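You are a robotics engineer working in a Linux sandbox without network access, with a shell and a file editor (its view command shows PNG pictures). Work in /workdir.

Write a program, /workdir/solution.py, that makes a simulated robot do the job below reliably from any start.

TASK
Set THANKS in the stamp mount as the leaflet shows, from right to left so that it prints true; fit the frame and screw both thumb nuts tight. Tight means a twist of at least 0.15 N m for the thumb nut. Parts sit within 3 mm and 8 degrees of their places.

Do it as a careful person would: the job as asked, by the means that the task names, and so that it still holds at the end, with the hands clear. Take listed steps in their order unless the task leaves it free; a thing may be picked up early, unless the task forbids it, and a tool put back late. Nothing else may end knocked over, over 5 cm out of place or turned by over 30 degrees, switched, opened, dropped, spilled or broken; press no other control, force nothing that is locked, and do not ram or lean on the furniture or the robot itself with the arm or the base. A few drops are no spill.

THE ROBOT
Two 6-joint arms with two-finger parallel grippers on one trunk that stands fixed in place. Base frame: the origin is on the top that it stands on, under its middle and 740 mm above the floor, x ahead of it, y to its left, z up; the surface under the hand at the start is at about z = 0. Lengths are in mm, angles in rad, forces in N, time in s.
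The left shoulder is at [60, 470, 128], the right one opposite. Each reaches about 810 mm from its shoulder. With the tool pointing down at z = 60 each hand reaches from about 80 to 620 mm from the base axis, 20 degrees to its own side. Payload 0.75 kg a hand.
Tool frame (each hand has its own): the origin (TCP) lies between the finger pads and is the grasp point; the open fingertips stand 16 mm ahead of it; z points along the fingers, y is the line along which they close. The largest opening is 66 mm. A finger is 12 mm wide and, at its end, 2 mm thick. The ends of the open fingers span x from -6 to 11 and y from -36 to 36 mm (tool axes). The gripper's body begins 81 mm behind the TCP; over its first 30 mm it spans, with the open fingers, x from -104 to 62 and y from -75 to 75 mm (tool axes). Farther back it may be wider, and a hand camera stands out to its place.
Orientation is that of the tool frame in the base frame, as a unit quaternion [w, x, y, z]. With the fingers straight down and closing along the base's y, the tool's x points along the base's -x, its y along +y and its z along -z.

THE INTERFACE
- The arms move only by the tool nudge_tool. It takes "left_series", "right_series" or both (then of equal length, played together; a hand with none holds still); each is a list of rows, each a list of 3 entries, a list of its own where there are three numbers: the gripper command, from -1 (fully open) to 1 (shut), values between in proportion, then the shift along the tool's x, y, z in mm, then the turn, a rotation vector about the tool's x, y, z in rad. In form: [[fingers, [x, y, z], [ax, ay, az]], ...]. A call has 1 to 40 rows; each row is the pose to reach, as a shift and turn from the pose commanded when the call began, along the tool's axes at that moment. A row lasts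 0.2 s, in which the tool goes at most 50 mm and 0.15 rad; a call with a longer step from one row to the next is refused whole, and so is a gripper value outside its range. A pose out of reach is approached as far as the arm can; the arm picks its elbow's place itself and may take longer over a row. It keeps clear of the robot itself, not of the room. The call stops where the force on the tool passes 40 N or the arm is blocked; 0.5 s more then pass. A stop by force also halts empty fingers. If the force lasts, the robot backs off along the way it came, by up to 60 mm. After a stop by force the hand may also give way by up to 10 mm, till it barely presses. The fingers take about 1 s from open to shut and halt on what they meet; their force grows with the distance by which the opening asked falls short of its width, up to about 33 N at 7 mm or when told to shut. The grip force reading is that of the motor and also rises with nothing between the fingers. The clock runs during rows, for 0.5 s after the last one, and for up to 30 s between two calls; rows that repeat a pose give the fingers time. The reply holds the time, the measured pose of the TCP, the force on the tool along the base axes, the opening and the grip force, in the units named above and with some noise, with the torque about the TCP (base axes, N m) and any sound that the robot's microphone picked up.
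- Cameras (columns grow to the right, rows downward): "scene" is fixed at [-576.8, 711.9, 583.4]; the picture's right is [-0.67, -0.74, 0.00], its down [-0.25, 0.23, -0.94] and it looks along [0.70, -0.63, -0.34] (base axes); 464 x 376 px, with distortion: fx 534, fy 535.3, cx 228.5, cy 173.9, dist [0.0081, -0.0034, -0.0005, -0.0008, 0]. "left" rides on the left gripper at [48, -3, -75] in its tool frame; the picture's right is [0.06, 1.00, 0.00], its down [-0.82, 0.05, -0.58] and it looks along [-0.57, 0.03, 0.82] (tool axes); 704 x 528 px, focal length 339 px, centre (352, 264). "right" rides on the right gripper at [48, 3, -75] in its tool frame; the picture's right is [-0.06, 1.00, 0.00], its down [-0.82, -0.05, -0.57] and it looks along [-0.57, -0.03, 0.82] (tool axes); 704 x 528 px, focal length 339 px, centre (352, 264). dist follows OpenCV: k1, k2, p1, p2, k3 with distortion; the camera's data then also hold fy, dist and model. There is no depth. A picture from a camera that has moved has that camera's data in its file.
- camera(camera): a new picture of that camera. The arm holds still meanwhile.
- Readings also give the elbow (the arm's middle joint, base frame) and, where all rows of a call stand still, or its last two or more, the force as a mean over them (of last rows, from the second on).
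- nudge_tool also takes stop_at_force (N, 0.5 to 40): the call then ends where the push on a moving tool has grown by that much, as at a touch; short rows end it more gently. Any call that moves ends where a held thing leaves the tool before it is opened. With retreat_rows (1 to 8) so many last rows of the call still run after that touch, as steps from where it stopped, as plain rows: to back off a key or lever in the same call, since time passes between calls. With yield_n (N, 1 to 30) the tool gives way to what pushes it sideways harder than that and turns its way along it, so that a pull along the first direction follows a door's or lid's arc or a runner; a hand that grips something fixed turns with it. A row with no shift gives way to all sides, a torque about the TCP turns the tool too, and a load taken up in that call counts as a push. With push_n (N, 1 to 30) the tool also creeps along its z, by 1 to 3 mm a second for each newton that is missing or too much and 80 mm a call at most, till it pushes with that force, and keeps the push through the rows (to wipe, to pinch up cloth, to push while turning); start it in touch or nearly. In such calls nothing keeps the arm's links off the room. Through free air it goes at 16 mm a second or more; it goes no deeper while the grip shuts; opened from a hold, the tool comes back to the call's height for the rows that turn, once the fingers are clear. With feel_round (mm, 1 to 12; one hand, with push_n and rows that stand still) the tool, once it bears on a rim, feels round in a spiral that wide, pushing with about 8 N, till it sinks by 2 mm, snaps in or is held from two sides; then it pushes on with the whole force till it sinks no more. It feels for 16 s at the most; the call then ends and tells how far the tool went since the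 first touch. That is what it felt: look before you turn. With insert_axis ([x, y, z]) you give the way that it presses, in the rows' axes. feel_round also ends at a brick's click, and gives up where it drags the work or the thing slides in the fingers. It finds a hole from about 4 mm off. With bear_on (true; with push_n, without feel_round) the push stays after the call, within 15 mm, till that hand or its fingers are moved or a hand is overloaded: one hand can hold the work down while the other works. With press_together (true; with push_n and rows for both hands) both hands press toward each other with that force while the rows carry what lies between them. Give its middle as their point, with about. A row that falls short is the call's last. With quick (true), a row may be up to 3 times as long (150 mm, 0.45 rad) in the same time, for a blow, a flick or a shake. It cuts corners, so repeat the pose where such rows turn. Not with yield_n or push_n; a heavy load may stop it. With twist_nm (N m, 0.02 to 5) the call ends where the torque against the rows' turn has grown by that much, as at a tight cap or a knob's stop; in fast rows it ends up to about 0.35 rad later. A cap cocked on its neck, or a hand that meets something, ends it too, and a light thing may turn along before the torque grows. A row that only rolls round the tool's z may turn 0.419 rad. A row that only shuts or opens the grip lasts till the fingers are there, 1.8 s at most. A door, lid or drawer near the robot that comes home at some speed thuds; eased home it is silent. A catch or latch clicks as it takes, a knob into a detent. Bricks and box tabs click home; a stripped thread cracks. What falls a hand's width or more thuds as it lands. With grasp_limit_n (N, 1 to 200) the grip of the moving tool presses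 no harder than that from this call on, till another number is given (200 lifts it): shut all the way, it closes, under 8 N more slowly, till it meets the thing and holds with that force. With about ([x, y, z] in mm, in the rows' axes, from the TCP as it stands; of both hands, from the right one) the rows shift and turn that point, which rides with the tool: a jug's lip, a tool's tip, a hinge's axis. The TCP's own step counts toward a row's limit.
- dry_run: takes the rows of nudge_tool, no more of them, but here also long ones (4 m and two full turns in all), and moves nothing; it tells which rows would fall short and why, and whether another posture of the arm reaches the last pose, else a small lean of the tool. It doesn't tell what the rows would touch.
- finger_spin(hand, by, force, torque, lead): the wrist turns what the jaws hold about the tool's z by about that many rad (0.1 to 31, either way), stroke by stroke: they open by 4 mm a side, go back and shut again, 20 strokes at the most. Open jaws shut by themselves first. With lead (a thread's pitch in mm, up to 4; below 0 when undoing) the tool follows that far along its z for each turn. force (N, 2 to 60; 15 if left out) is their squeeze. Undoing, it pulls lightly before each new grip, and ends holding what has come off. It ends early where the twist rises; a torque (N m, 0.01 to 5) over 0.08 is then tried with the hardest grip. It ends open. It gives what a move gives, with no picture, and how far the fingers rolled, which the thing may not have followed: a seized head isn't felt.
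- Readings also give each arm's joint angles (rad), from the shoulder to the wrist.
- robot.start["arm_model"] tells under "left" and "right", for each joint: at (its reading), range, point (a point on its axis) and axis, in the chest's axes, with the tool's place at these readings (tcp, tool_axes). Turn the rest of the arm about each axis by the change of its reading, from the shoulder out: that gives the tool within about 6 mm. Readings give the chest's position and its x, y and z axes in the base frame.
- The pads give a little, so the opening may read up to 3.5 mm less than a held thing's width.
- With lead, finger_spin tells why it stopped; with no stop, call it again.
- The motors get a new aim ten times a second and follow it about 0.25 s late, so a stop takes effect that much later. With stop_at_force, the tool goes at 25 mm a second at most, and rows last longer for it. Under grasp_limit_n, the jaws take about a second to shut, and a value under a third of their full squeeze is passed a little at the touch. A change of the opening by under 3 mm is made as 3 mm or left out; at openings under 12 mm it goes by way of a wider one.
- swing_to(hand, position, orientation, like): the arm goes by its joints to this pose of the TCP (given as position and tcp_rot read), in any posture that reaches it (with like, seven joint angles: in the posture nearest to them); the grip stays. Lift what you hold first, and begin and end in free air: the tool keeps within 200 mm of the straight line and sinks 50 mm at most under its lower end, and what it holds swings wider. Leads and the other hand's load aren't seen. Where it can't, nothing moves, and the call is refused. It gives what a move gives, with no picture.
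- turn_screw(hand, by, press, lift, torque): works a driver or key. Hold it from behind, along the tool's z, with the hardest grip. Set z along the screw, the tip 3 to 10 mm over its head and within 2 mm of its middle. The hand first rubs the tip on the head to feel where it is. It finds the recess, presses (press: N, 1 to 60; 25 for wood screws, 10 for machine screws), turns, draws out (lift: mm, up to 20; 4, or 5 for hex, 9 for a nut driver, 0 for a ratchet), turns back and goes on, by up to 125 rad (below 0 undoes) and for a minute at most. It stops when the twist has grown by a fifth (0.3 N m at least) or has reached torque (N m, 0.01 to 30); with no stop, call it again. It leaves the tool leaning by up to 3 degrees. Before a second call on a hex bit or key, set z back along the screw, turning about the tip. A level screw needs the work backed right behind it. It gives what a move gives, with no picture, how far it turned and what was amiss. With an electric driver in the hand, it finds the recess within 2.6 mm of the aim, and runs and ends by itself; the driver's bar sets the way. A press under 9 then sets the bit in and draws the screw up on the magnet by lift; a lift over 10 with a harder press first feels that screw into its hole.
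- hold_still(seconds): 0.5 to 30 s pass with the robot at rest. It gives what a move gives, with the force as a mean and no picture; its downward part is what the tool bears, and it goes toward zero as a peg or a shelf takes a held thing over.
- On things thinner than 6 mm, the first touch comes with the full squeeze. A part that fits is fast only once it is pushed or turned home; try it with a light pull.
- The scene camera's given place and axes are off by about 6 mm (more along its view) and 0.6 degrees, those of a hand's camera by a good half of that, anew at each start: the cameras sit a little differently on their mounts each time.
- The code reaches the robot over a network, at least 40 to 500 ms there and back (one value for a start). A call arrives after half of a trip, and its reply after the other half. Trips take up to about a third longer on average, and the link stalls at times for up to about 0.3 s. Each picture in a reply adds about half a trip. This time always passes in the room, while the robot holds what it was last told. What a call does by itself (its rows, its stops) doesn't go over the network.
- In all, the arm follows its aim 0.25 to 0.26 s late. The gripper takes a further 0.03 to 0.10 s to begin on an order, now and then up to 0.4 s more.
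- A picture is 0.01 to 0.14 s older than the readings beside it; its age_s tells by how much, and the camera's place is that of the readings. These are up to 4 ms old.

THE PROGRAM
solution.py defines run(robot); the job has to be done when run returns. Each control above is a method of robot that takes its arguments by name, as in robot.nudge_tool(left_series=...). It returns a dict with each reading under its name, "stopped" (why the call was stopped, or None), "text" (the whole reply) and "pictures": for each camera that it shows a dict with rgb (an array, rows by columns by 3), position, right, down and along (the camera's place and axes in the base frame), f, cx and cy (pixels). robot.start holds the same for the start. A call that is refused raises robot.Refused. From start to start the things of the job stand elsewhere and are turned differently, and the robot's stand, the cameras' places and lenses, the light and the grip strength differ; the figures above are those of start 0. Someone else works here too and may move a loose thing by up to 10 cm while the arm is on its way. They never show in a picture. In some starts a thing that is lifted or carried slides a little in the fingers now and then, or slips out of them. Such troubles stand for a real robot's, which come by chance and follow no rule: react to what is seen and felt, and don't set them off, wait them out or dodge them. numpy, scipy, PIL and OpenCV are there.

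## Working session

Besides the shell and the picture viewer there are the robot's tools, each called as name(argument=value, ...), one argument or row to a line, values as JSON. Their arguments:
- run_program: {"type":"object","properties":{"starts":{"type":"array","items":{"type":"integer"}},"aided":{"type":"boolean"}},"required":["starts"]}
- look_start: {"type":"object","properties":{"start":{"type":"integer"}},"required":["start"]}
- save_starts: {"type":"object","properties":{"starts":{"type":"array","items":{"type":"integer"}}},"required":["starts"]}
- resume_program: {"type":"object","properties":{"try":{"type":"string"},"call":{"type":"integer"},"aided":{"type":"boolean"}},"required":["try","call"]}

Start 0 reads:
time_s: 0.0
left_position: [336.6, 111.7, 216.0]
left_tcp_rot: [-0.004, 0.0, 1.0, 0.006]
left_ft_force: [0.0, 0.2, 0.7]
left_moment: [-0.05, -0.02, 0.0]
left_width: 66.0
left_grasp_force: 0.1
left_joint angles: [0.913, 0.342, 0.0, 1.145, 0.0, 1.669, 0.913]
left_elbow: [156.1, 345.9, 390.9]
right_position: [312.4, -167.4, 256.6]
right_tcp_rot: [-0.003, 0.0, 1.0, -0.004]
right_ft_force: [0.7, -0.8, 0.4]
right_moment: [-0.04, 0.04, -0.01]
right_width: 66.0
right_grasp_force: 0.0
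right_joint angles: [0.876, 0.133, 0.0, 1.307, -0.002, 1.712, 0.876]
right_elbow: [123.0, -393.9, 418.1]
chest position: [0.1, 0.1, 128.1]
chest axes: [[1.0, 0.0, 0.0], [0.0, 1.0, 0.0], [0.0, 0.0, 1.0]]
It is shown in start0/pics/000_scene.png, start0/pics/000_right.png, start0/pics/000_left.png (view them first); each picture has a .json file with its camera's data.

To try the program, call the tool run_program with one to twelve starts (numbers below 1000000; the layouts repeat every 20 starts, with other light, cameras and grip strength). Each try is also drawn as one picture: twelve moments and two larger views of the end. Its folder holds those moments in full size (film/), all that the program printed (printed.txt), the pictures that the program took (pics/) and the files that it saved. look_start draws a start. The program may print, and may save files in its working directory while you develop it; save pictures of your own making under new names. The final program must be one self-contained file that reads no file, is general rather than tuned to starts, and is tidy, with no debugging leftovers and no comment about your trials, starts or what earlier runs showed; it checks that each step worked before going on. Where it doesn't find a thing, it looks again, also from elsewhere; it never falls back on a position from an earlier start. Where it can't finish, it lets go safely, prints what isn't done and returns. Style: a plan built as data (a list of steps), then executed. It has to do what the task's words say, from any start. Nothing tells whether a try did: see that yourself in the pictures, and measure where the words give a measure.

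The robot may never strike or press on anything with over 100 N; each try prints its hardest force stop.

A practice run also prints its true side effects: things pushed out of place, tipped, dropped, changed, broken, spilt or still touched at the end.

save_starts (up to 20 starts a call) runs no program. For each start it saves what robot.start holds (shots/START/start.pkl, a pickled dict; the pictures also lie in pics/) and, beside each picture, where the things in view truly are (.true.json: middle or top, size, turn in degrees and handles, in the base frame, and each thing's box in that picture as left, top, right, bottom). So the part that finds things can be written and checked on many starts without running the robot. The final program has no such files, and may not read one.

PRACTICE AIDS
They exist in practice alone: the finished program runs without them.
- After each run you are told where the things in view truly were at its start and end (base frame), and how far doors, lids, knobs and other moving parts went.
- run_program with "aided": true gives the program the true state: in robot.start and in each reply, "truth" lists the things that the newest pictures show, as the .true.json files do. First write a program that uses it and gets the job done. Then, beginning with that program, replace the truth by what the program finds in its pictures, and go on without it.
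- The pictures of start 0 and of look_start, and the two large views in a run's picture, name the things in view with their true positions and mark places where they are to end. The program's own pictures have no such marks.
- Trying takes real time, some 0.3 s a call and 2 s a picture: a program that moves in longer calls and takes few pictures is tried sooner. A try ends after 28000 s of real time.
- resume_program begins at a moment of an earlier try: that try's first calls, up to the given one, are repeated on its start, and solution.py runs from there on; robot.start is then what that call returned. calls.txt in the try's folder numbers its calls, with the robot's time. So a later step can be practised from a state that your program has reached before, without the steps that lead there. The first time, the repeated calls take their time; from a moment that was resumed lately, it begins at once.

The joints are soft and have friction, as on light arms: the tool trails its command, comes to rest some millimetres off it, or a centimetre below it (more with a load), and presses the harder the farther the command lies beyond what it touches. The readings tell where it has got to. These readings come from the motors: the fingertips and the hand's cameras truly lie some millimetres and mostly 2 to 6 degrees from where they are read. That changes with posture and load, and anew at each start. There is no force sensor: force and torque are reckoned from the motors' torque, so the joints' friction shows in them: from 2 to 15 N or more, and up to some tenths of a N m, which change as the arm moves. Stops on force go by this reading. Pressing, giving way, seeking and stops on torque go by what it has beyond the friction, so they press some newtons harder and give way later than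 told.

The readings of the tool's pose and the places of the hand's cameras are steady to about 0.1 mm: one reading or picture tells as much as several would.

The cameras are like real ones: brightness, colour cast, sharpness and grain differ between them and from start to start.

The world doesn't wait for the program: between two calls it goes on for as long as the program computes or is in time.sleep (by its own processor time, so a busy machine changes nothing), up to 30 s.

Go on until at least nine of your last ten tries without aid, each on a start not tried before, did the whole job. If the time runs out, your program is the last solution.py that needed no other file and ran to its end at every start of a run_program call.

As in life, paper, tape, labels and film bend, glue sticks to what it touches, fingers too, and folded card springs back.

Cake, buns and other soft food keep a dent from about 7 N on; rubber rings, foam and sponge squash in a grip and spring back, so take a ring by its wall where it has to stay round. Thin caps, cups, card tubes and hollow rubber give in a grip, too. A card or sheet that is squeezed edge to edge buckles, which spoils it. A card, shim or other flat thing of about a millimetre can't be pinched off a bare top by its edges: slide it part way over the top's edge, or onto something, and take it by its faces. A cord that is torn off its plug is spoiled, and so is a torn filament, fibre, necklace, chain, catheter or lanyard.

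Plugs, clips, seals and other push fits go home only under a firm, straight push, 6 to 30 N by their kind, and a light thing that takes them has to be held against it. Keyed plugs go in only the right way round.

```bash
cd /workdir; ls -laR . | head -60; nproc; python3 -c "import cv2, scipy, numpy; print(cv2.__version__, scipy.__version__, numpy.__version__)"; pip list 2>/dev/null | head -80
```

```text
.:
total 16
drwxr-xr-x  4 agent agent 4096 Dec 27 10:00 .
drwxr-xr-x 22 root  root  4096 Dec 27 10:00 ..
drwxr-xr-x  2 agent agent 4096 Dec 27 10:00 pics
drwxr-xr-x  3 agent agent 4096 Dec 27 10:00 start0

./pics:
total 8
drwxr-xr-x 2 agent agent 4096 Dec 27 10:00 .
drwxr-xr-x 4 agent agent 4096 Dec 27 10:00 ..

./start0:
total 12
drwxr-xr-x 3 agent agent 4096 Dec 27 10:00 .
drwxr-xr-x 4 agent agent 4096 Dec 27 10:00 ..
drwxr-xr-x 2 agent agent 4096 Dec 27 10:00 pics

./start0/pics:
total 1104
drwxr-xr-x 2 agent agent   4096 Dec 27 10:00 .
drwxr-xr-x 3 agent agent   4096 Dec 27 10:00 ..
-rw-r--r-- 1 agent agent    194 Jan  1  1970 000_left.json
-rw-r--r-- 1 agent agent 432909 Jan  1  1970 000_left.png
-rw-r--r-- 1 agent agent    198 Jan  1  1970 000_right.json
-rw-r--r-- 1 agent agent 440697 Jan  1  1970 000_right.png
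-rw-r--r-- 1 agent agent    274 Jan  1  1970 000_scene.json
-rw-r--r-- 1 agent agent 233372 Jan  1  1970 000_scene.png
2
4.12.0 1.16.1 2.3.5
```

View /workdir/start0/pics/000_scene.png

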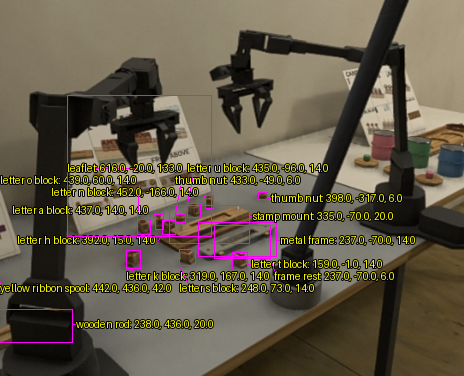

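View /workdir/start0/pics/000_right.png

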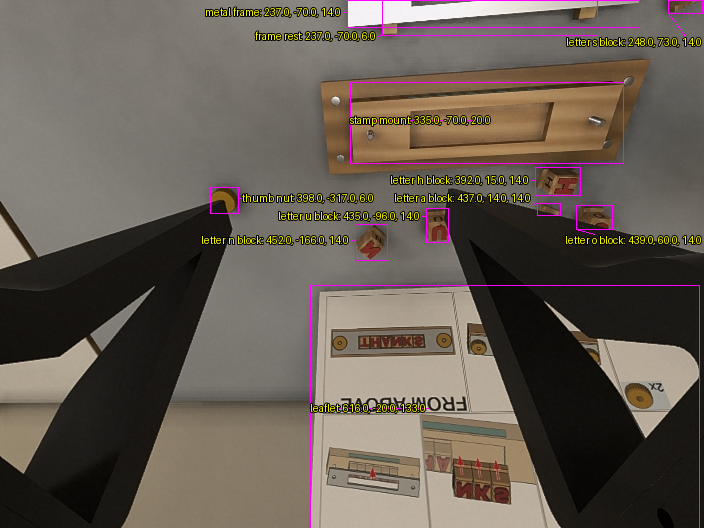

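View /workdir/start0/pics/000_left.png

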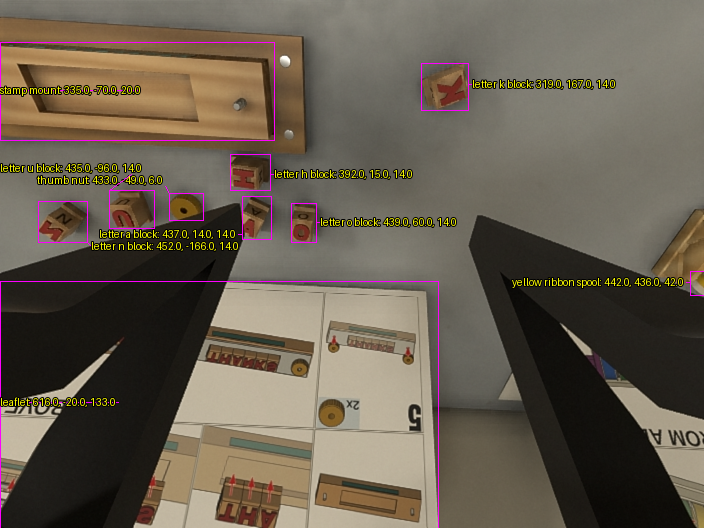

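save_starts(
  starts=[0,1,2,3,4,5,6,7,8,9,10,11,12,13,14,15,16,17,18,19],
)

```text
shots/0: start.pkl, pics/000_scene.true.json, pics/000_right.true.json, pics/000_left.true.json
shots/1: start.pkl, pics/000_scene.true.json, pics/000_right.true.json, pics/000_left.true.json
shots/2: start.pkl, pics/000_scene.true.json, pics/000_right.true.json, pics/000_left.true.json
shots/3: start.pkl, pics/000_scene.true.json, pics/000_right.true.json, pics/000_left.true.json
shots/4: start.pkl, pics/000_scene.true.json, pics/000_right.true.json, pics/000_left.true.json
shots/5: start.pkl, pics/000_scene.true.json, pics/000_right.true.json, pics/000_left.true.json
shots/6: start.pkl, pics/000_scene.true.json, pics/000_right.true.json, pics/000_left.true.json
shots/7: start.pkl, pics/000_scene.true.json, pics/000_right.true.json, pics/000_left.true.json
shots/8: start.pkl, pics/000_scene.true.json, pics/000_right.true.json, pics/000_left.true.json
shots/9: start.pkl, pics/000_scene.true.json, pics/000_right.true.json, pics/000_left.true.json
shots/10: start.pkl, pics/000_scene.true.json, pics/000_right.true.json, pics/000_left.true.json
shots/11: start.pkl, pics/000_scene.true.json, pics/000_right.true.json, pics/000_left.true.json
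shots/12: start.pkl, pics/000_scene.true.json, pics/000_right.true.json, pics/000_left.true.json
shots/13: start.pkl, pics/000_scene.true.json, pics/000_right.true.json, pics/000_left.true.json
shots/14: start.pkl, pics/000_scene.true.json, pics/000_right.true.json, pics/000_left.true.json
shots/15: start.pkl, pics/000_scene.true.json, pics/000_right.true.json, pics/000_left.true.json
shots/16: start.pkl, pics/000_scene.true.json, pics/000_right.true.json, pics/000_left.true.json
shots/17: start.pkl, pics/000_scene.true.json, pics/000_right.true.json, pics/000_left.true.json
shots/18: start.pkl, pics/000_scene.true.json, pics/000_right.true.json, pics/000_left.true.json
shots/19: start.pkl, pics/000_scene.true.json, pics/000_right.true.json, pics/000_left.true.json
```

```bash
cd /workdir; cat start0/pics/*.json; free -g; which gcc g++; python3 -V; python3 -c "import importlib.metadata as m; print([d.metadata['Name'] for d in m.distributions()])"
```

```text
{"position": [289.4, 108.5, 291.0], "right": [-0.0596, 0.9982, 0.0117], "down": [0.8215, 0.0424, 0.5686], "along": [0.567, 0.0435, -0.8226], "f": 339.0, "cx": 352.0, "cy": 264.0, "age_s": 0.037}{"position": [265.2, -163.6, 331.5], "right": [0.0594, 0.9982, -0.0092], "down": [0.8201, -0.0435, 0.5704], "along": [0.5691, -0.0414, -0.8213], "f": 339.0, "cx": 352.0, "cy": 264.0, "age_s": 0.046}{"position": [-576.8, 711.9, 583.4], "right": [-0.6709, -0.7416, 0.0], "down": [-0.253, 0.2289, -0.94], "along": [0.6971, -0.6306, -0.3411], "f": 534.0, "cx": 228.5, "cy": 173.9, "fy": 535.3, "dist": [0.0081, -0.0034, -0.0005, -0.0008, 0], "model": "radial", "age_s": 0.065}               total        used        free      shared  buff/cache   available
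Mem:               3           0           3           0           0           3
Swap:              0           0           0
Python 3.13.15
['opencv-python-headless', 'PyOpenGL', 'scipy', 'pillow', 'fsspec', 'numpy', 'absl-py', 'glfw', 'mujoco', 'etils', 'typing_extensions', 'importlib_resources', 'zipp']which: no gcc in (/usr/local/sbin:/usr/local/bin:/usr/sbin:/usr/bin:/sbin:/bin)
which: no g++ in (/usr/local/sbin:/usr/local/bin:/usr/sbin:/usr/bin:/sbin:/bin)
```

```bash
cd /workdir; ls -R shots/0; for f in shots/0/pics/*.true.json; do echo $f; cat $f; echo; done; python3 -c "
import pickle
d=pickle.load(open('shots/0/start.pkl','rb'))
for k,v in d.items():
    if k=='pictures':
        for c,p in v.items(): print(c,{a:(b if a!='rgb' else b.shape) for a,b in p.items()})
    else: print(k,repr(v))
"
```

```text
shots/0:
pics
start.pkl

shots/0/pics:
000_left.json
000_left.png
000_left.true.json
000_right.json
000_right.png
000_right.true.json
000_scene.json
000_scene.png
000_scene.true.json
shots/0/pics/000_left.true.json
{"time_s": 0.0, "things": [{"name": "letter t block", "centre": [159.0, -1.0, 14.0], "size": [19.0, 30.0, 28.0], "yaw": 92.0, "tilt": 0, "foot_top_z": [0.0, 29.0]}, {"name": "letter h block", "centre": [392.0, 15.0, 14.0], "size": [19.0, 30.0, 28.0], "yaw": 175.0, "tilt": 0, "foot_top_z": [0.0, 29.0], "box": [230, 154, 270, 190]}, {"name": "letter a block", "centre": [437.0, 14.0, 14.0], "size": [19.0, 30.0, 28.0], "yaw": 64.0, "tilt": 0, "foot_top_z": [0.0, 29.0], "box": [242, 196, 271, 239]}, {"name": "letter n block", "centre": [452.0, -166.0, 14.0], "size": [19.0, 30.0, 28.0], "yaw": 43.0, "tilt": 0, "foot_top_z": [0.0, 29.0], "box": [38, 201, 87, 242]}, {"name": "letter k block", "centre": [319.0, 167.0, 14.0], "size": [19.0, 30.0, 28.0], "yaw":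 24.0, "tilt": 0, "foot_top_z": [0.0, 29.0], "box": [421, 63, 468, 110]}, {"name": "letter s block", "centre": [248.0, 73.0, 14.0], "size": [19.0, 30.0, 28.0], "yaw": -71.0, "tilt": 0, "foot_top_z": [0.0, 29.0]}, {"name": "metal frame", "centre": [237.0, -70.0, 14.0], "size": [212.0, 42.0, 4.0], "yaw": -90.0, "tilt": 0, "foot_top_z": [12.0, 16.0]}, {"name": "thumb nut", "centre": [433.0, -49.0, 6.0], "size": [26.0, 26.0, 11.0], "yaw": 167.0, "tilt": 0, "foot_top_z": [0.0, 11.0], "box": [169, 193, 203, 220]}, {"name": "thumb nut", "centre": [398.0, -317.0, 6.0], "size": [26.0, 26.0, 11.0], "yaw": -98.0, "tilt": 0, "foot_top_z": [0.0, 11.0]}, {"name": "letter o block", "centre": [439.0, 60.0, 14.0], "size": [19.0, 30.0, 28.0], "yaw": -94.0, "tilt": 0, "foot_top_z": [0.0, 29.0], "box": [291, 203, 316, 242]}, {"name": "stamp mount", "centre": [335.0, -70.0, 20.0], "size": [216.0, 50.0, 40.0], "yaw": -90.0, "tilt": 0, "foot_top_z": [0.0, 41.0], "box": [0, 42, 274, 140]}, {"name": "letter u block", "centre": [435.0, -96.0, 14.0], "size": [19.0, 30.0, 28.0], "yaw": -87.0, "tilt": 0, "foot_top_z": [0.0, 29.0], "box": [109, 190, 154, 228]}, {"name": "frame rest", "centre": [237.0, -70.0, 6.0], "size": [160.0, 56.0, 12.0], "yaw": -90.0, "tilt": 0, "foot_top_z": [0.0, 12.0]}, {"name": "leaflet", "centre": [616.0, -20.0, 133.0], "size": [420.0, 193.0, 265.0], "yaw": -89.0, "tilt": 0, "foot_top_z": [0.0, 265.0], "box": [0, 281, 438, 528]}, {"name": "wooden rod", "centre": [238.0, 436.0, 20.0], "size": [24.0, 24.0, 184.0], "yaw": 90.0, "tilt": 90, "foot_top_z": [8.0, 32.0]}, {"name": "yellow ribbon spool", "centre": [442.0, 436.0, 42.0], "size": [53.0, 53.0, 21.0], "yaw": 0.0, "tilt": 90, "foot_top_z": [15.0, 69.0], "box": [690, 271, 704, 295]}]}
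shots/0/pics/000_right.true.json
{"time_s": 0.0, "things": [{"name": "letter t block", "centre": [159.0, -1.0, 14.0], "size": [19.0, 30.0, 28.0], "yaw": 92.0, "tilt": 0, "foot_top_z": [0.0, 29.0]}, {"name": "letter h block", "centre": [392.0, 15.0, 14.0], "size": [19.0, 30.0, 28.0], "yaw": 175.0, "tilt": 0, "foot_top_z": [0.0, 29.0], "box": [535, 167, 580, 195]}, {"name": "letter a block", "centre": [437.0, 14.0, 14.0], "size": [19.0, 30.0, 28.0], "yaw": 64.0, "tilt": 0, "foot_top_z": [0.0, 29.0], "box": [537, 203, 560, 215]}, {"name": "letter n block", "centre": [452.0, -166.0, 14.0], "size": [19.0, 30.0, 28.0], "yaw": 43.0, "tilt": 0, "foot_top_z": [0.0, 29.0], "box": [355, 224, 387, 260]}, {"name": "letter k block", "centre": [319.0, 167.0, 14.0], "size": [19.0, 30.0, 28.0], "yaw": 24.0, "tilt": 0, "foot_top_z": [0.0, 29.0]}, {"name": "letter s block", "centre": [248.0, 73.0, 14.0], "size": [19.0, 30.0, 28.0], "yaw": -71.0, "tilt": 0, "foot_top_z": [0.0, 29.0], "box": [668, 0, 702, 13]}, {"name": "metal frame", "centre": [237.0, -70.0, 14.0], "size": [212.0, 42.0, 4.0], "yaw": -90.0, "tilt": 0, "foot_top_z": [12.0, 16.0], "box": [347, 0, 639, 27]}, {"name": "thumb nut", "centre": [433.0, -49.0, 6.0], "size": [26.0, 26.0, 11.0], "yaw": 167.0, "tilt": 0, "foot_top_z": [0.0, 11.0]}, {"name": "thumb nut", "centre": [398.0, -317.0, 6.0], "size": [26.0, 26.0, 11.0], "yaw": -98.0, "tilt": 0, "foot_top_z": [0.0, 11.0], "box": [210, 187, 238, 213]}, {"name": "letter o block", "centre": [439.0, 60.0, 14.0], "size": [19.0, 30.0, 28.0], "yaw": -94.0, "tilt": 0, "foot_top_z": [0.0, 29.0], "box": [576, 205, 612, 229]}, {"name": "stamp mount", "centre": [335.0, -70.0, 20.0], "size": [216.0, 50.0, 40.0], "yaw": -90.0, "tilt": 0, "foot_top_z": [0.0, 41.0], "box": [350, 82, 623, 163]},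 {"name": "letter u block", "centre": [435.0, -96.0, 14.0], "size": [19.0, 30.0, 28.0], "yaw": -87.0, "tilt": 0, "foot_top_z": [0.0, 29.0], "box": [426, 208, 448, 242]}, {"name": "frame rest", "centre": [237.0, -70.0, 6.0], "size": [160.0, 56.0, 12.0], "yaw": -90.0, "tilt": 0, "foot_top_z": [0.0, 12.0], "box": [382, 0, 597, 35]}, {"name": "leaflet", "centre": [616.0, -20.0, 133.0], "size": [420.0, 193.0, 265.0], "yaw": -89.0, "tilt": 0, "foot_top_z": [0.0, 265.0], "box": [310, 285, 699, 528]}, {"name": "wooden rod", "centre": [238.0, 436.0, 20.0], "size": [24.0, 24.0, 184.0], "yaw": 90.0, "tilt": 90, "foot_top_z": [8.0, 32.0]}, {"name": "yellow ribbon spool", "centre": [442.0, 436.0, 42.0], "size": [53.0, 53.0, 21.0], "yaw": 0.0, "tilt": 90, "foot_top_z": [15.0, 69.0]}]}
shots/0/pics/000_scene.true.json
{"time_s": 0.0, "things": [{"name": "letter t block", "centre": [159.0, -1.0, 14.0], "size": [19.0, 30.0, 28.0], "yaw": 92.0, "tilt": 0, "foot_top_z": [0.0, 29.0], "box": [232, 252, 247, 269]}, {"name": "letter h block", "centre": [392.0, 15.0, 14.0], "size": [19.0, 30.0, 28.0], "yaw": 175.0, "tilt": 0, "foot_top_z": [0.0, 29.0], "box": [162, 220, 175, 234]}, {"name": "letter a block", "centre": [437.0, 14.0, 14.0], "size": [19.0, 30.0, 28.0], "yaw": 64.0, "tilt": 0, "foot_top_z": [0.0, 29.0], "box": [155, 214, 163, 229]}, {"name": "letter n block", "centre": [452.0, -166.0, 14.0], "size": [19.0, 30.0, 28.0], "yaw": 43.0, "tilt": 0, "foot_top_z": [0.0, 29.0], "box": [205, 195, 213, 208]}, {"name": "letter k block", "centre": [319.0, 167.0, 14.0], "size": [19.0, 30.0, 28.0], "yaw": 24.0, "tilt": 0, "foot_top_z": [0.0, 29.0], "box": [126, 250, 140, 268]}, {"name": "letter s block", "centre": [248.0, 73.0, 14.0], "size": [19.0, 30.0, 28.0], "yaw": -71.0, "tilt": 0, "foot_top_z":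 [0.0, 29.0], "box": [179, 249, 195, 265]}, {"name": "metal frame", "centre": [237.0, -70.0, 14.0], "size": [212.0, 42.0, 4.0], "yaw": -90.0, "tilt": 0, "foot_top_z": [12.0, 16.0], "box": [198, 222, 276, 256]}, {"name": "thumb nut", "centre": [433.0, -49.0, 6.0], "size": [26.0, 26.0, 11.0], "yaw": 167.0, "tilt": 0, "foot_top_z": [0.0, 11.0], "box": [175, 214, 185, 222]}, {"name": "thumb nut", "centre": [398.0, -317.0, 6.0], "size": [26.0, 26.0, 11.0], "yaw": -98.0, "tilt": 0, "foot_top_z": [0.0, 11.0], "box": [258, 192, 267, 199]}, {"name": "letter o block", "centre": [439.0, 60.0, 14.0], "size": [19.0, 30.0, 28.0], "yaw": -94.0, "tilt": 0, "foot_top_z": [0.0, 29.0], "box": [137, 219, 150, 234]}, {"name": "stamp mount", "centre": [335.0, -70.0, 20.0], "size": [216.0, 50.0, 40.0], "yaw": -90.0, "tilt": 0, "foot_top_z": [0.0, 41.0], "box": [169, 205, 249, 243]}, {"name": "letter u block", "centre": [435.0, -96.0, 14.0], "size": [19.0, 30.0, 28.0], "yaw": -87.0, "tilt": 0, "foot_top_z": [0.0, 29.0], "box": [187, 203, 200, 217]}, {"name": "frame rest", "centre": [237.0, -70.0, 6.0], "size": [160.0, 56.0, 12.0], "yaw": -90.0, "tilt": 0, "foot_top_z": [0.0, 12.0], "box": [214, 225, 270, 258]}, {"name": "leaflet", "centre": [616.0, -20.0, 133.0], "size": [420.0, 193.0, 265.0], "yaw": -89.0, "tilt": 0, "foot_top_z": [0.0, 265.0], "box": [67, 95, 211, 236]}, {"name": "wooden rod", "centre": [238.0, 436.0, 20.0], "size": [24.0, 24.0, 184.0], "yaw": 90.0, "tilt": 90, "foot_top_z": [8.0, 32.0], "box": [-19, 309, 72, 342]}, {"name": "yellow ribbon spool", "centre": [442.0, 436.0, 42.0], "size": [53.0, 53.0, 21.0], "yaw": 0.0, "tilt": 90, "foot_top_z": [15.0, 69.0], "box": [-19, 253, -7, 281]}]}
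stopped None
text 'time_s: 0.0\nleft_position: [336.6, 111.7, 216.0]\nleft_tcp_rot: [-0.004, 0.0, 1.0, 0.006]\nleft_ft_force: [0.0, 0.2, 0.7]\nleft_moment: [-0.05, -0.02, 0.0]\nleft_width: 66.0\nleft_grasp_force: 0.1\nleft_joint angles: [0.913, 0.342, 0.0, 1.145, 0.0, 1.669, 0.913]\nleft_elbow: [156.1, 345.9, 390.9]\nright_position: [312.4, -167.4, 256.6]\nright_tcp_rot: [-0.003, 0.0, 1.0, -0.004]\nright_ft_force: [0.7, -0.8, 0.4]\nright_moment: [-0.04, 0.04, -0.01]\nright_width: 66.0\nright_grasp_force: 0.0\nright_joint angles: [0.876, 0.133, 0.0, 1.307, -0.002, 1.712, 0.876]\nright_elbow: [123.0, -393.9, 418.1]\nchest position: [0.1, 0.1, 128.1]\nchest axes: [[1.0, 0.0, 0.0], [0.0, 1.0, 0.0], [0.0, 0.0, 1.0]]'
time_s 0.0
left_position [336.6, 111.7, 216.0]
left_tcp_rot [-0.004, 0.0, 1.0, 0.006]
left_ft_force [0.0, 0.2, 0.7]
left_moment [-0.05, -0.02, 0.0]
left_width 66.0
left_grasp_force 0.1
left_joint angles [0.913, 0.342, 0.0, 1.145, 0.0, 1.669, 0.913]
left_elbow [156.1, 345.9, 390.9]
right_position [312.4, -167.4, 256.6]
right_tcp_rot [-0.003, 0.0, 1.0, -0.004]
right_ft_force [0.7, -0.8, 0.4]
right_moment [-0.04, 0.04, -0.01]
right_width 66.0
right_grasp_force 0.0
right_joint angles [0.876, 0.133, 0.0, 1.307, -0.002, 1.712, 0.876]
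right_elbow [123.0, -393.9, 418.1]
chest position [0.1, 0.1, 128.1]
chest axes [[1.0, 0.0, 0.0], [0.0, 1.0, 0.0], [0.0, 0.0, 1.0]]
scene {'position': array([-576.8,  711.9,  583.4]), 'right': array([-0.6709, -0.7416,  0.    ]), 'down': array([-0.253 ,  0.2289, -0.94  ]), 'along': array([ 0.6971, -0.6306, -0.3411]), 'f': 534.0, 'cx': 228.5, 'cy': 173.9, 'fy': 535.3, 'dist': array([ 0.0081, -0.0034, -0.0005, -0.0008,  0.    ]), 'model': 'radial', 'age_s': 0.065, 'rgb': (376, 464, 3)}
right {'position': array([ 265.2, -163.6,  331.5]), 'right': array([ 0.0594,  0.9982, -0.0092]), 'down': array([ 0.8201, -0.0435,  0.5704]), 'along': array([ 0.5691, -0.0414, -0.8213]), 'f': 339.0, 'cx': 352.0, 'cy': 264.0, 'age_s': 0.046, 'rgb': (528, 704, 3)}
left {'position': array([289.4, 108.5, 291. ]), 'right': array([-0.0596,  0.9982,  0.0117]), 'down': array([0.8215, 0.0424, 0.5686]), 'along': array([ 0.567 ,  0.0435, -0.8226]), 'f': 339.0, 'cx': 352.0, 'cy': 264.0, 'age_s': 0.037, 'rgb': (528, 704, 3)}
arm_model {'left': {'at': [0.91368, 0.34208, 0.0, 1.14511, -0.00017, 1.66906, 0.91211], 'range': [[-3.05433, 3.05433], [-1.81514, 1.22173], [0.0, 0.0], [0.03491, 3.10669], [-3.05433, 3.05433], [-1.8326, 2.19911], [-3.05433, 3.05433]], 'point': [[60.0, 470.0, -48.0], [60.0, 470.0, 0.0], [60.0, 470.0, 0.0], [155.7, 345.9, 262.7], [277.5, 188.1, 279.4], [338.4, 109.2, 287.8], [337.4, 110.5, 183.0]], 'axis': [[0.0, 0.0, -1.0], [0.7917, 0.6109, 0.0], [0.0, 0.0, 0.0], [0.7917, 0.6109, 0.0], [-0.6088, 0.7889, -0.0836], [0.7917, 0.6109, 0.0001], [0.0088, -0.0116, 0.9999]], 'slides': [False, False, False, False, False, False, False], 'tcp': [336.7, 111.6, 88.0], 'tool_axes': [[-1.0, 0.0006, 0.008], [0.0007, 0.9999, 0.0116], [-0.008, 0.0116, -0.9999]]}, 'right': {'at': [0.8765, 0.13265, 0.0, 1.30812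, -0.00087, 1.71147, 0.87581], 'range': [[-3.05433, 3.05433], [-1.81514, 1.22173], [0.0, 0.0], [0.03491, 3.10669], [-3.05433, 3.05433], [-1.8326, 2.19911], [-3.05433, 3.05433]], 'point': [[60.0, -470.0, -48.0], [60.0, -470.0, 0.0], [60.0, -470.0, 0.0], [123.2, -394.1, 289.5], [250.0, -241.7, 315.5], [313.5, -165.5, 328.4], [312.8, -166.4, 223.7]], 'axis': [[0.0, 0.0, 1.0], [-0.7685, 0.6398, 0.0], [0.0, 0.0, 0.0], [-0.7685, 0.6398, 0.0], [0.6344, 0.762, 0.1297], [-0.7685, 0.6399, -0.0009], [-0.0061, -0.0087, -0.9999]], 'slides': [False, False, False, False, False, False, False], 'tcp': [312.3, -167.3, 128.7], 'tool_axes': [[-1.0, 0.0002, 0.0053], [0.0001, 1.0, -0.0087], [-0.0053, -0.0087, -0.9999]]}}
```

```bash
cd /workdir; mkdir -p dev; cat > dev/layouts.py <<'E'
import json,glob,pickle
for s in range(20):
    T={}
    for c in ['left','right','scene']:
        d=json.load(open(f'shots/{s}/pics/000_{c}.true.json'))
        for t in d['things']:
            T[(t['name'],tuple(t['centre']))]=t
    st=pickle.load(open(f'shots/{s}/start.pkl','rb'))
    print('==',s,st['left_position'],st['right_position'],st['chest position'],st['pictures']['scene']['position'], st['pictures']['left']['f'],st['pictures']['right']['f'], st['arm_model']['left']['point'][1])
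    print('   '+'; '.join(f"{t['name'].replace('letter ','').replace(' block','')} {[int(x) for x in t['centre']]} {int(t['yaw'])}" + (f" {t['size']}" if t['name'] in('stamp mount','metal frame','frame rest','letter t block','thumb nut') else '')+(f" tilt{t['tilt']}" if t['tilt'] else '') for t in T.values()))
E
python3 dev/layouts.py
python3 -c "
from PIL import Image
for c in ['scene','left','right']:
    ims=[Image.open(f'shots/{s}/pics/000_{c}.png') for s in range(20)]
    w,h=(464,376) if c=='scene' else (464,348)
    M=Image.new('RGB',(w*4,h*5))
    for i,im in enumerate(ims): M.paste(im.resize((w,h)),((i%4)*w,(i//4)*h))
    M.save(f'dev/m_{c}.png')
"
```

```text
== 0 [336.6, 111.7, 216.0] [312.4, -167.4, 256.6] [0.1, 0.1, 128.1] [-576.8  711.9  583.4] 339.0 339.0 [60.0, 470.0, 0.0]
   t [159, -1, 14] 92 [19.0, 30.0, 28.0]; h [392, 15, 14] 175; a [437, 14, 14] 64; n [452, -166, 14] 43; k [319, 167, 14] 24; s [248, 73, 14] -71; metal frame [237, -70, 14] -90 [212.0, 42.0, 4.0]; thumb nut [433, -49, 6] 167 [26.0, 26.0, 11.0]; thumb nut [398, -317, 6] -98 [26.0, 26.0, 11.0]; o [439, 60, 14] -94; stamp mount [335, -70, 20] -90 [216.0, 50.0, 40.0]; u [435, -96, 14] -87; frame rest [237, -70, 6] -90 [160.0, 56.0, 12.0]; leaflet [616, -20, 133] -89; wooden rod [238, 436, 20] 90 tilt90; yellow ribbon spool [442, 436, 42] 0 tilt90
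== 1 [331.8, 124.8, 216.1] [325.7, -139.0, 216.5] [-0.2, 0.3, 127.9] [-325.5  442.9  482.5] 339.0 339.0 [60.0, 470.0, 0.0]
   t [387, -154, 14] -12 [19.0, 30.0, 28.0]; h [97, -214, 14] -45; a [414, -37, 14] -71; n [251, -335, 14] -157; k [378, 164, 14] -23; s [86, 2, 14] -49; metal frame [185, -86, 14] -88 [212.0, 42.0, 4.0]; thumb nut [164, 128, 6] 116 [26.0, 26.0, 11.0]; thumb nut [195, 67, 6] -17 [26.0, 26.0, 11.0]; o [389, 60, 14] -94; u [385, -96, 14] -87; stamp mount [285, -70, 20] -90 [216.0, 50.0, 40.0]; frame rest [185, -86, 6] -88 [160.0, 56.0, 12.0]; leaflet [573, -132, 133] -90; yellow ribbon spool [392, 436, 42] 0 tilt90
== 2 [336.3, 112.1, 216.9] [337.6, -105.1, 216.1] [0.1, 0.0, 128.2] [-237.6  570.2  450.2] 339.0 339.0 [60.0, 470.0, 0.0]
   t [405, 144, 14] 99 [19.0, 30.0, 28.0]; h [502, -311, 14] 65; a [164, 9, 14] 142; n [368, -383, 14] -108; k [392, 64, 14] 54; s [397, 203, 14] 45; metal frame [241, -117, 14] -90 [212.0, 42.0, 4.0]; thumb nut [155, 70, 6] 95 [26.0, 26.0, 11.0]; thumb nut [427, -10, 6] 83 [26.0, 26.0, 11.0]; stamp mount [335, -70, 20] -90 [216.0, 50.0, 40.0]; u [435, -96, 14] -87; o [439, 60, 14] -94; frame rest [241, -117, 6] -90 [160.0, 56.0, 12.0]; leaflet [584, 17, 133] -91; wooden rod [238, 436, 20] 90 tilt90; rod rest [238, 433, 11] -90
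== 3 [351.1, 48.6, 215.3] [299.6, -188.1, 276.3] [-0.0, 0.1, 128.0] [124.7 684.7 403.8] 339.0 339.0 [60.0, 470.0, 0.0]
   t [249, 147, 14] 49 [19.0, 30.0, 28.0]; h [286, -309, 14] 45; a [443, -146, 14] -134; n [387, -350, 14] 82; k [394, 3, 14] 159; s [237, -225, 14] -171; metal frame [237, -70, 14] -90 [212.0, 42.0, 4.0]; thumb nut [159, 9, 6] 86 [26.0, 26.0, 11.0]; thumb nut [337, -263, 6] 27 [26.0, 26.0, 11.0]; o [439, 60, 14] -94; stamp mount [335, -70, 20] -90 [216.0, 50.0, 40.0]; u [435, -96, 14] -87; frame rest [237, -70, 6] -90 [160.0, 56.0, 12.0]; leaflet [602, -64, 133] -96
== 4 [396.9, 470.3, 282.3] [287.6, -304.3, 287.9] [-0.0, 0.1, 127.9] [-342.5 -598.6  434.2] 339.0 339.0 [60.0, 470.0, 0.0]
   t [152, -215, 14] 7 [19.0, 30.0, 28.0]; h [439, -149, 14] -151; a [419, -210, 14] -41; n [468, -50, 14] -169; k [259, -196, 14] -130; s [466, 10, 14] -140; metal frame [248, 37, 14] -97 [212.0, 42.0, 4.0]; thumb nut [279, 246, 6] 130 [26.0, 26.0, 11.0]; thumb nut [472, -258, 6] 174 [26.0, 26.0, 11.0]; red ribbon spool [442, 488, 42] 0 tilt90; yellow ribbon spool [442, 436, 42] 0 tilt90; blue ribbon spool [442, 540, 42] 0 tilt90; green ribbon spool [442, 592, 42] 0 tilt90; dispenser cradle [335, 540, 29] -90; spool rest [442, 540, 18] -90; orange ribbon spool [442, 644, 42] 0 tilt90
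== 5 [282.4, 66.4, 274.4] [333.9, -252.8, 274.8] [-0.1, -0.0, 128.1] [-379.9  479.7  323.2] 339.0 339.0 [60.0, 470.0, 0.0]
   t [386, -220, 14] 168 [19.0, 30.0, 28.0]; h [114, -263, 14] 47; a [323, 102, 14] -115; n [380, -390, 14] -131; k [362, 173, 14] -25; s [181, -356, 14] 85; metal frame [191, -96, 14] -92 [212.0, 42.0, 4.0]; thumb nut [126, -79, 6] 127 [26.0, 26.0, 11.0]; thumb nut [266, -311, 6] 53 [26.0, 26.0, 11.0]; u [385, -146, 14] -87; o [389, 10, 14] -94; leaflet [535, -140, 133] -89; stamp mount [285, -120, 20] -90 [216.0, 50.0, 40.0]; frame rest [191, -96, 6] -92 [160.0, 56.0, 12.0]; wooden rod [188, 386, 20] 90 tilt90; yellow ribbon spool [392, 386, 42] 0 tilt90
== 6 [346.2, 76.2, 216.1] [289.6, -203.7, 279.5] [-0.2, 0.1, 128.0] [ 119.5 -866.5  328.5] 339.0 339.0 [60.0, 470.0, 0.0]
   t [477, -35, 14] -10 [19.0, 30.0, 28.0]; h [439, -192, 14] -152; a [182, 115, 14] 112; n [264, -263, 14] 112; k [159, 61, 14] -57; s [385, -244, 14] 102; metal frame [231, -37, 14] -89 [212.0, 42.0, 4.0]; thumb nut [175, -153, 6] -123 [26.0, 26.0, 11.0]; thumb nut [153, -213, 6] -69 [26.0, 26.0, 11.0]; o [439, 60, 14] -94; stamp mount [335, -70, 20] -90 [216.0, 50.0, 40.0]; frame rest [231, -37, 6] -89 [160.0, 56.0, 12.0]; u [435, -96, 14] -87; leaflet [613, -81, 133] -90; wooden rod [238, 436, 20] 90 tilt90; yellow ribbon spool [442, 436, 42] 0 tilt90
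== 7 [343.8, 86.1, 215.3] [312.3, -167.7, 260.3] [-0.1, 0.2, 127.9] [-522.1  717.4  557.1] 339.0 339.0 [60.0, 470.0, 0.0]
   t [421, 111, 14] -15 [19.0, 30.0, 28.0]; h [404, -290, 14] -138; a [283, 106, 14] 169; n [541, -308, 14] -50; k [385, -66, 14] -2; s [405, -13, 14] 7; metal frame [200, -55, 14] -112 [212.0, 42.0, 4.0]; thumb nut [466, -10, 6] 138 [26.0, 26.0, 11.0]; thumb nut [326, -269, 6] 19 [26.0, 26.0, 11.0]; o [439, 60, 14] -94; stamp mount [335, -70, 20] -90 [216.0, 50.0, 40.0]; u [435, -96, 14] -87; frame rest [200, -55, 6] -112 [160.0, 56.0, 12.0]; leaflet [620, -46, 133] -92; wooden rod [238, 436, 20] 90 tilt90; yellow ribbon spool [442, 436, 42] 0 tilt90
== 8 [396.4, 470.9, 275.8] [373.6, -467.8, 281.3] [-0.1, -0.0, 127.8] [  83.  -915.1  500.1] 339.0 339.0 [60.0, 470.0, 0.0]
   t [97, -237, 14] 42 [19.0, 30.0, 28.0]; h [477, -344, 14] 96; a [253, 62, 14] 20; n [151, -349, 14] 124; k [366, -76, 14] 159; s [282, -325, 14] -29; metal frame [176, -133, 14] -92 [212.0, 42.0, 4.0]; thumb nut [75, -76, 6] 138 [26.0, 26.0, 11.0]; thumb nut [398, -346, 6] 121 [26.0, 26.0, 11.0]; blue ribbon spool [392, 490, 42] 0 tilt90; red ribbon spool [392, 438, 42] 0 tilt90; green ribbon spool [392, 542, 42] 0 tilt90; yellow ribbon spool [392, 386, 42] 0 tilt90; leaflet [569, 490, 133] -90; orange ribbon spool [392, 594, 42] 0 tilt90; spool rest [392, 490, 18] -90
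== 9 [330.4, 127.5, 216.4] [321.4, -149.5, 273.2] [0.1, 0.0, 128.0] [-225.   534.4  413.2] 339.0 339.0 [60.0, 470.0, 0.0]
   t [459, -189, 14] 70 [19.0, 30.0, 28.0]; h [272, -288, 14] 91; a [404, 193, 14] -16; n [367, -288, 14] 12; k [382, 115, 14] 125; s [410, -323, 14] -153; metal frame [236, -74, 14] -93 [212.0, 42.0, 4.0]; thumb nut [295, 106, 6] 61 [26.0, 26.0, 11.0]; thumb nut [115, -184, 6] 156 [26.0, 26.0, 11.0]; o [439, 60, 14] -94; stamp mount [335, -70, 20] -90 [216.0, 50.0, 40.0]; u [435, -96, 14] -87; frame rest [236, -74, 6] -93 [160.0, 56.0, 12.0]; leaflet [616, -32, 133] -94; yellow ribbon spool [442, 436, 42] 0 tilt90; rod rest [238, 433, 11] -90
== 10 [396.8, 470.8, 292.0] [315.5, -317.5, 296.7] [-0.0, -0.2, 128.0] [ 148.  -844.9  422.7] 339.0 339.0 [60.0, 470.0, 0.0]
   t [253, -362, 14] -126 [19.0, 30.0, 28.0]; h [396, -100, 14] 3; a [223, 152, 14] 112; n [340, -277, 14] 98; k [115, 12, 14] 20; metal frame [214, -85, 14] -93 [212.0, 42.0, 4.0]; thumb nut [376, 200, 6] -165 [26.0, 26.0, 11.0]; thumb nut [265, -259, 6] 41 [26.0, 26.0, 11.0]; red ribbon spool [442, 488, 42] 0 tilt90; yellow ribbon spool [442, 436, 42] 0 tilt90; blue ribbon spool [442, 540, 42] 0 tilt90; green ribbon spool [442, 592, 42] 0 tilt90; dispenser cradle [335, 540, 29] -90; spool rest [442, 540, 18] -90; leaflet [619, 540, 133] -90; orange ribbon spool [442, 644, 42] 0 tilt90
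== 11 [352.6, 37.4, 215.2] [340.1, -321.8, 247.5] [-0.2, 0.1, 127.9] [-206.7  515.1  480.4] 339.0 339.0 [60.0, 470.0, 0.0]
   t [428, -280, 14] -159 [19.0, 30.0, 28.0]; h [479, -259, 14] 71; a [272, 106, 14] -71; n [416, -39, 14] -26; k [448, -152, 14] -10; s [110, -117, 14] 25; metal frame [246, -75, 14] -92 [212.0, 42.0, 4.0]; thumb nut [471, 142, 6] 24 [26.0, 26.0, 11.0]; thumb nut [173, -280, 6] 149 [26.0, 26.0, 11.0]; o [439, 60, 14] -94; stamp mount [335, -70, 20] -90 [216.0, 50.0, 40.0]; u [435, -96, 14] -87; frame rest [246, -75, 6] -92 [160.0, 56.0, 12.0]; leaflet [624, -92, 133] -93
== 12 [290.3, -5.4, 215.6] [310.6, -280.7, 304.6] [0.0, 0.0, 128.0] [-618.4  702.9  352.1] 339.0 339.0 [60.0, 470.0, 0.0]
   t [359, 3, 14] 98 [19.0, 30.0, 28.0]; h [388, 51, 14] -136; a [439, 82, 14] 141; n [245, -367, 14] -62; k [387, -99, 14] -149; s [403, -328, 14] -74; metal frame [153, -144, 14] -115 [212.0, 42.0, 4.0]; thumb nut [272, 53, 6] 164 [26.0, 26.0, 11.0]; thumb nut [335, -436, 6] 108 [26.0, 26.0, 11.0]; o [389, -40, 14] -94; stamp mount [285, -170, 20] -90 [216.0, 50.0, 40.0]; frame rest [153, -144, 6] -115 [160.0, 56.0, 12.0]; u [385, -196, 14] -87; leaflet [575, -215, 133] -88; wooden rod [188, 336, 20] 90 tilt90; yellow ribbon spool [392, 336, 42] 0 tilt90
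== 13 [343.2, 87.8, 216.2] [368.3, -198.3, 217.0] [0.0, 0.1, 128.0] [-570.4  700.6  651.8] 339.0 339.0 [60.0, 470.0, 0.0]
   t [420, 134, 14] 73 [19.0, 30.0, 28.0]; h [385, 92, 14] -90; a [232, 166, 14] 159; n [236, -322, 14] -7; k [114, -6, 14] 34; s [431, -293, 14] 66; metal frame [230, -92, 14] -96 [212.0, 42.0, 4.0]; thumb nut [264, 84, 6] 71 [26.0, 26.0, 11.0]; thumb nut [360, -376, 6] 104 [26.0, 26.0, 11.0]; o [439, 60, 14] -94; u [435, -96, 14] -87; stamp mount [335, -70, 20] -90 [216.0, 50.0, 40.0]; frame rest [230, -92, 6] -96 [160.0, 56.0, 12.0]; leaflet [580, -72, 133] -90; wooden rod [238, 436, 20] 90 tilt90; yellow ribbon spool [442, 436, 42] 0 tilt90
== 14 [351.4, 46.6, 215.6] [328.6, -325.1, 247.8] [0.1, -0.0, 128.0] [-219.3  481.4  412.5] 339.0 339.0 [60.0, 470.0, 0.0]
   t [294, 119, 14] 31 [19.0, 30.0, 28.0]; h [199, -342, 14] -161; a [442, -22, 14] -178; n [159, -193, 14] 60; k [336, -304, 14] -124; s [392, -117, 14] -8; metal frame [228, -139, 14] -89 [212.0, 42.0, 4.0]; thumb nut [152, -62, 6] -110 [26.0, 26.0, 11.0]; thumb nut [426, -261, 6] 3 [26.0, 26.0, 11.0]; o [439, 60, 14] -94; stamp mount [335, -70, 20] -90 [216.0, 50.0, 40.0]; u [435, -96, 14] -87; frame rest [228, -139, 6] -89 [160.0, 56.0, 12.0]; leaflet [601, -120, 133] -87
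== 15 [344.0, 83.8, 238.6] [311.6, -169.1, 290.4] [-0.0, -0.0, 128.1] [-290.9  557.9  419.2] 339.0 339.0 [60.0, 470.0, 0.0]
   t [381, 105, 14] 65 [19.0, 30.0, 28.0]; h [253, -341, 14] -3; a [229, 149, 14] 92; n [411, -353, 14] 130; k [438, -134, 14] -46; s [104, -158, 14] -177; metal frame [164, -62, 14] -88 [212.0, 42.0, 4.0]; thumb nut [304, -315, 6] -100 [26.0, 26.0, 11.0]; thumb nut [177, -247, 6] -67 [26.0, 26.0, 11.0]; o [389, 10, 14] -94; stamp mount [285, -120, 20] -90 [216.0, 50.0, 40.0]; u [385, -146, 14] -87; frame rest [164, -62, 6] -88 [160.0, 56.0, 12.0]; leaflet [584, -239, 133] -89; yellow ribbon spool [392, 386, 42] 0 tilt90
== 16 [337.6, 108.0, 216.2] [356.0, -218.6, 217.2] [0.0, -0.2, 128.1] [  61.7 -789.3  479.9] 339.0 339.0 [60.0, 470.0, 0.0]
   t [463, -171, 14] 170 [19.0, 30.0, 28.0]; h [375, -361, 14] 168; a [337, 255, 14] 10; n [137, -202, 14] -120; k [397, 133, 14] -13; s [261, -241, 14] 61; metal frame [237, -9, 14] -87 [212.0, 42.0, 4.0]; thumb nut [459, 131, 6] 160 [26.0, 26.0, 11.0]; thumb nut [279, -306, 6] 43 [26.0, 26.0, 11.0]; o [439, 60, 14] -94; u [435, -96, 14] -87; stamp mount [335, -70, 20] -90 [216.0, 50.0, 40.0]; frame rest [237, -9, 6] -87 [160.0, 56.0, 12.0]; leaflet [631, -37, 133] -89; wooden rod [238, 436, 20] 90 tilt90; yellow ribbon spool [442, 436, 42] 0 tilt90
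== 17 [396.4, 469.8, 264.0] [349.7, -471.9, 269.2] [-0.1, 0.1, 128.1] [-344.7  641.9  520.4] 339.0 339.0 [60.0, 470.0, 0.0]
   t [273, 40, 14] -69 [19.0, 30.0, 28.0]; h [438, -145, 14] 23; a [411, -252, 14] -2; n [165, -185, 14] -30; k [351, -336, 14] -98; s [433, -88, 14] 114; metal frame [245, -132, 14] -88 [212.0, 42.0, 4.0]; thumb nut [411, 28, 6] -103 [26.0, 26.0, 11.0]; thumb nut [458, -302, 6] 23 [26.0, 26.0, 11.0]; green ribbon spool [442, 492, 42] 0 tilt90; blue ribbon spool [442, 440, 42] 0 tilt90; orange ribbon spool [442, 544, 42] 0 tilt90; red ribbon spool [442, 388, 42] 0 tilt90; dispenser cradle [335, 440, 29] -90; spool rest [442, 440, 18] -90; yellow ribbon spool [442, 336, 42] 0 tilt90
== 18 [345.5, 80.6, 249.3] [292.2, -200.5, 289.1] [-0.0, 0.1, 127.9] [161.4 740.9 321.4] 339.0 339.0 [60.0, 470.0, 0.0]
   t [420, -247, 14] -78 [19.0, 30.0, 28.0]; h [364, -392, 14] 56; a [469, 194, 14] 176; n [185, -123, 14] -95; k [263, 139, 14] 140; s [444, -145, 14] 43; metal frame [245, -73, 14] -91 [212.0, 42.0, 4.0]; thumb nut [351, 113, 6] 6 [26.0, 26.0, 11.0]; thumb nut [268, -240, 6] -78 [26.0, 26.0, 11.0]; o [439, 60, 14] -94; stamp mount [335, -70, 20] -90 [216.0, 50.0, 40.0]; frame rest [245, -73, 6] -91 [160.0, 56.0, 12.0]; u [435, -96, 14] -87; leaflet [612, -46, 133] -91; wooden rod [238, 436, 20] 90 tilt90; yellow ribbon spool [442, 436, 42] 0 tilt90
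== 19 [346.7, 72.7, 216.7] [290.3, -203.6, 303.8] [-0.0, -0.0, 127.9] [  61.4 -773.   484.5] 339.0 339.0 [60.0, 470.0, 0.0]
   t [443, -202, 14] 130 [19.0, 30.0, 28.0]; h [428, -301, 14] 125; a [354, 187, 14] -52; n [162, -241, 14] 7; k [363, 121, 14] 15; s [457, -33, 14] 32; metal frame [231, -67, 14] -93 [212.0, 42.0, 4.0]; thumb nut [142, -123, 6] -138 [26.0, 26.0, 11.0]; thumb nut [328, -314, 6] 79 [26.0, 26.0, 11.0]; o [439, 60, 14] -94; stamp mount [335, -70, 20] -90 [216.0, 50.0, 40.0]; u [435, -96, 14] -87; frame rest [231, -67, 6] -93 [160.0, 56.0, 12.0]; leaflet [606, -100, 133] -91; wooden rod [238, 436, 20] 90 tilt90; yellow ribbon spool [442, 436, 42] 0 tilt90
```

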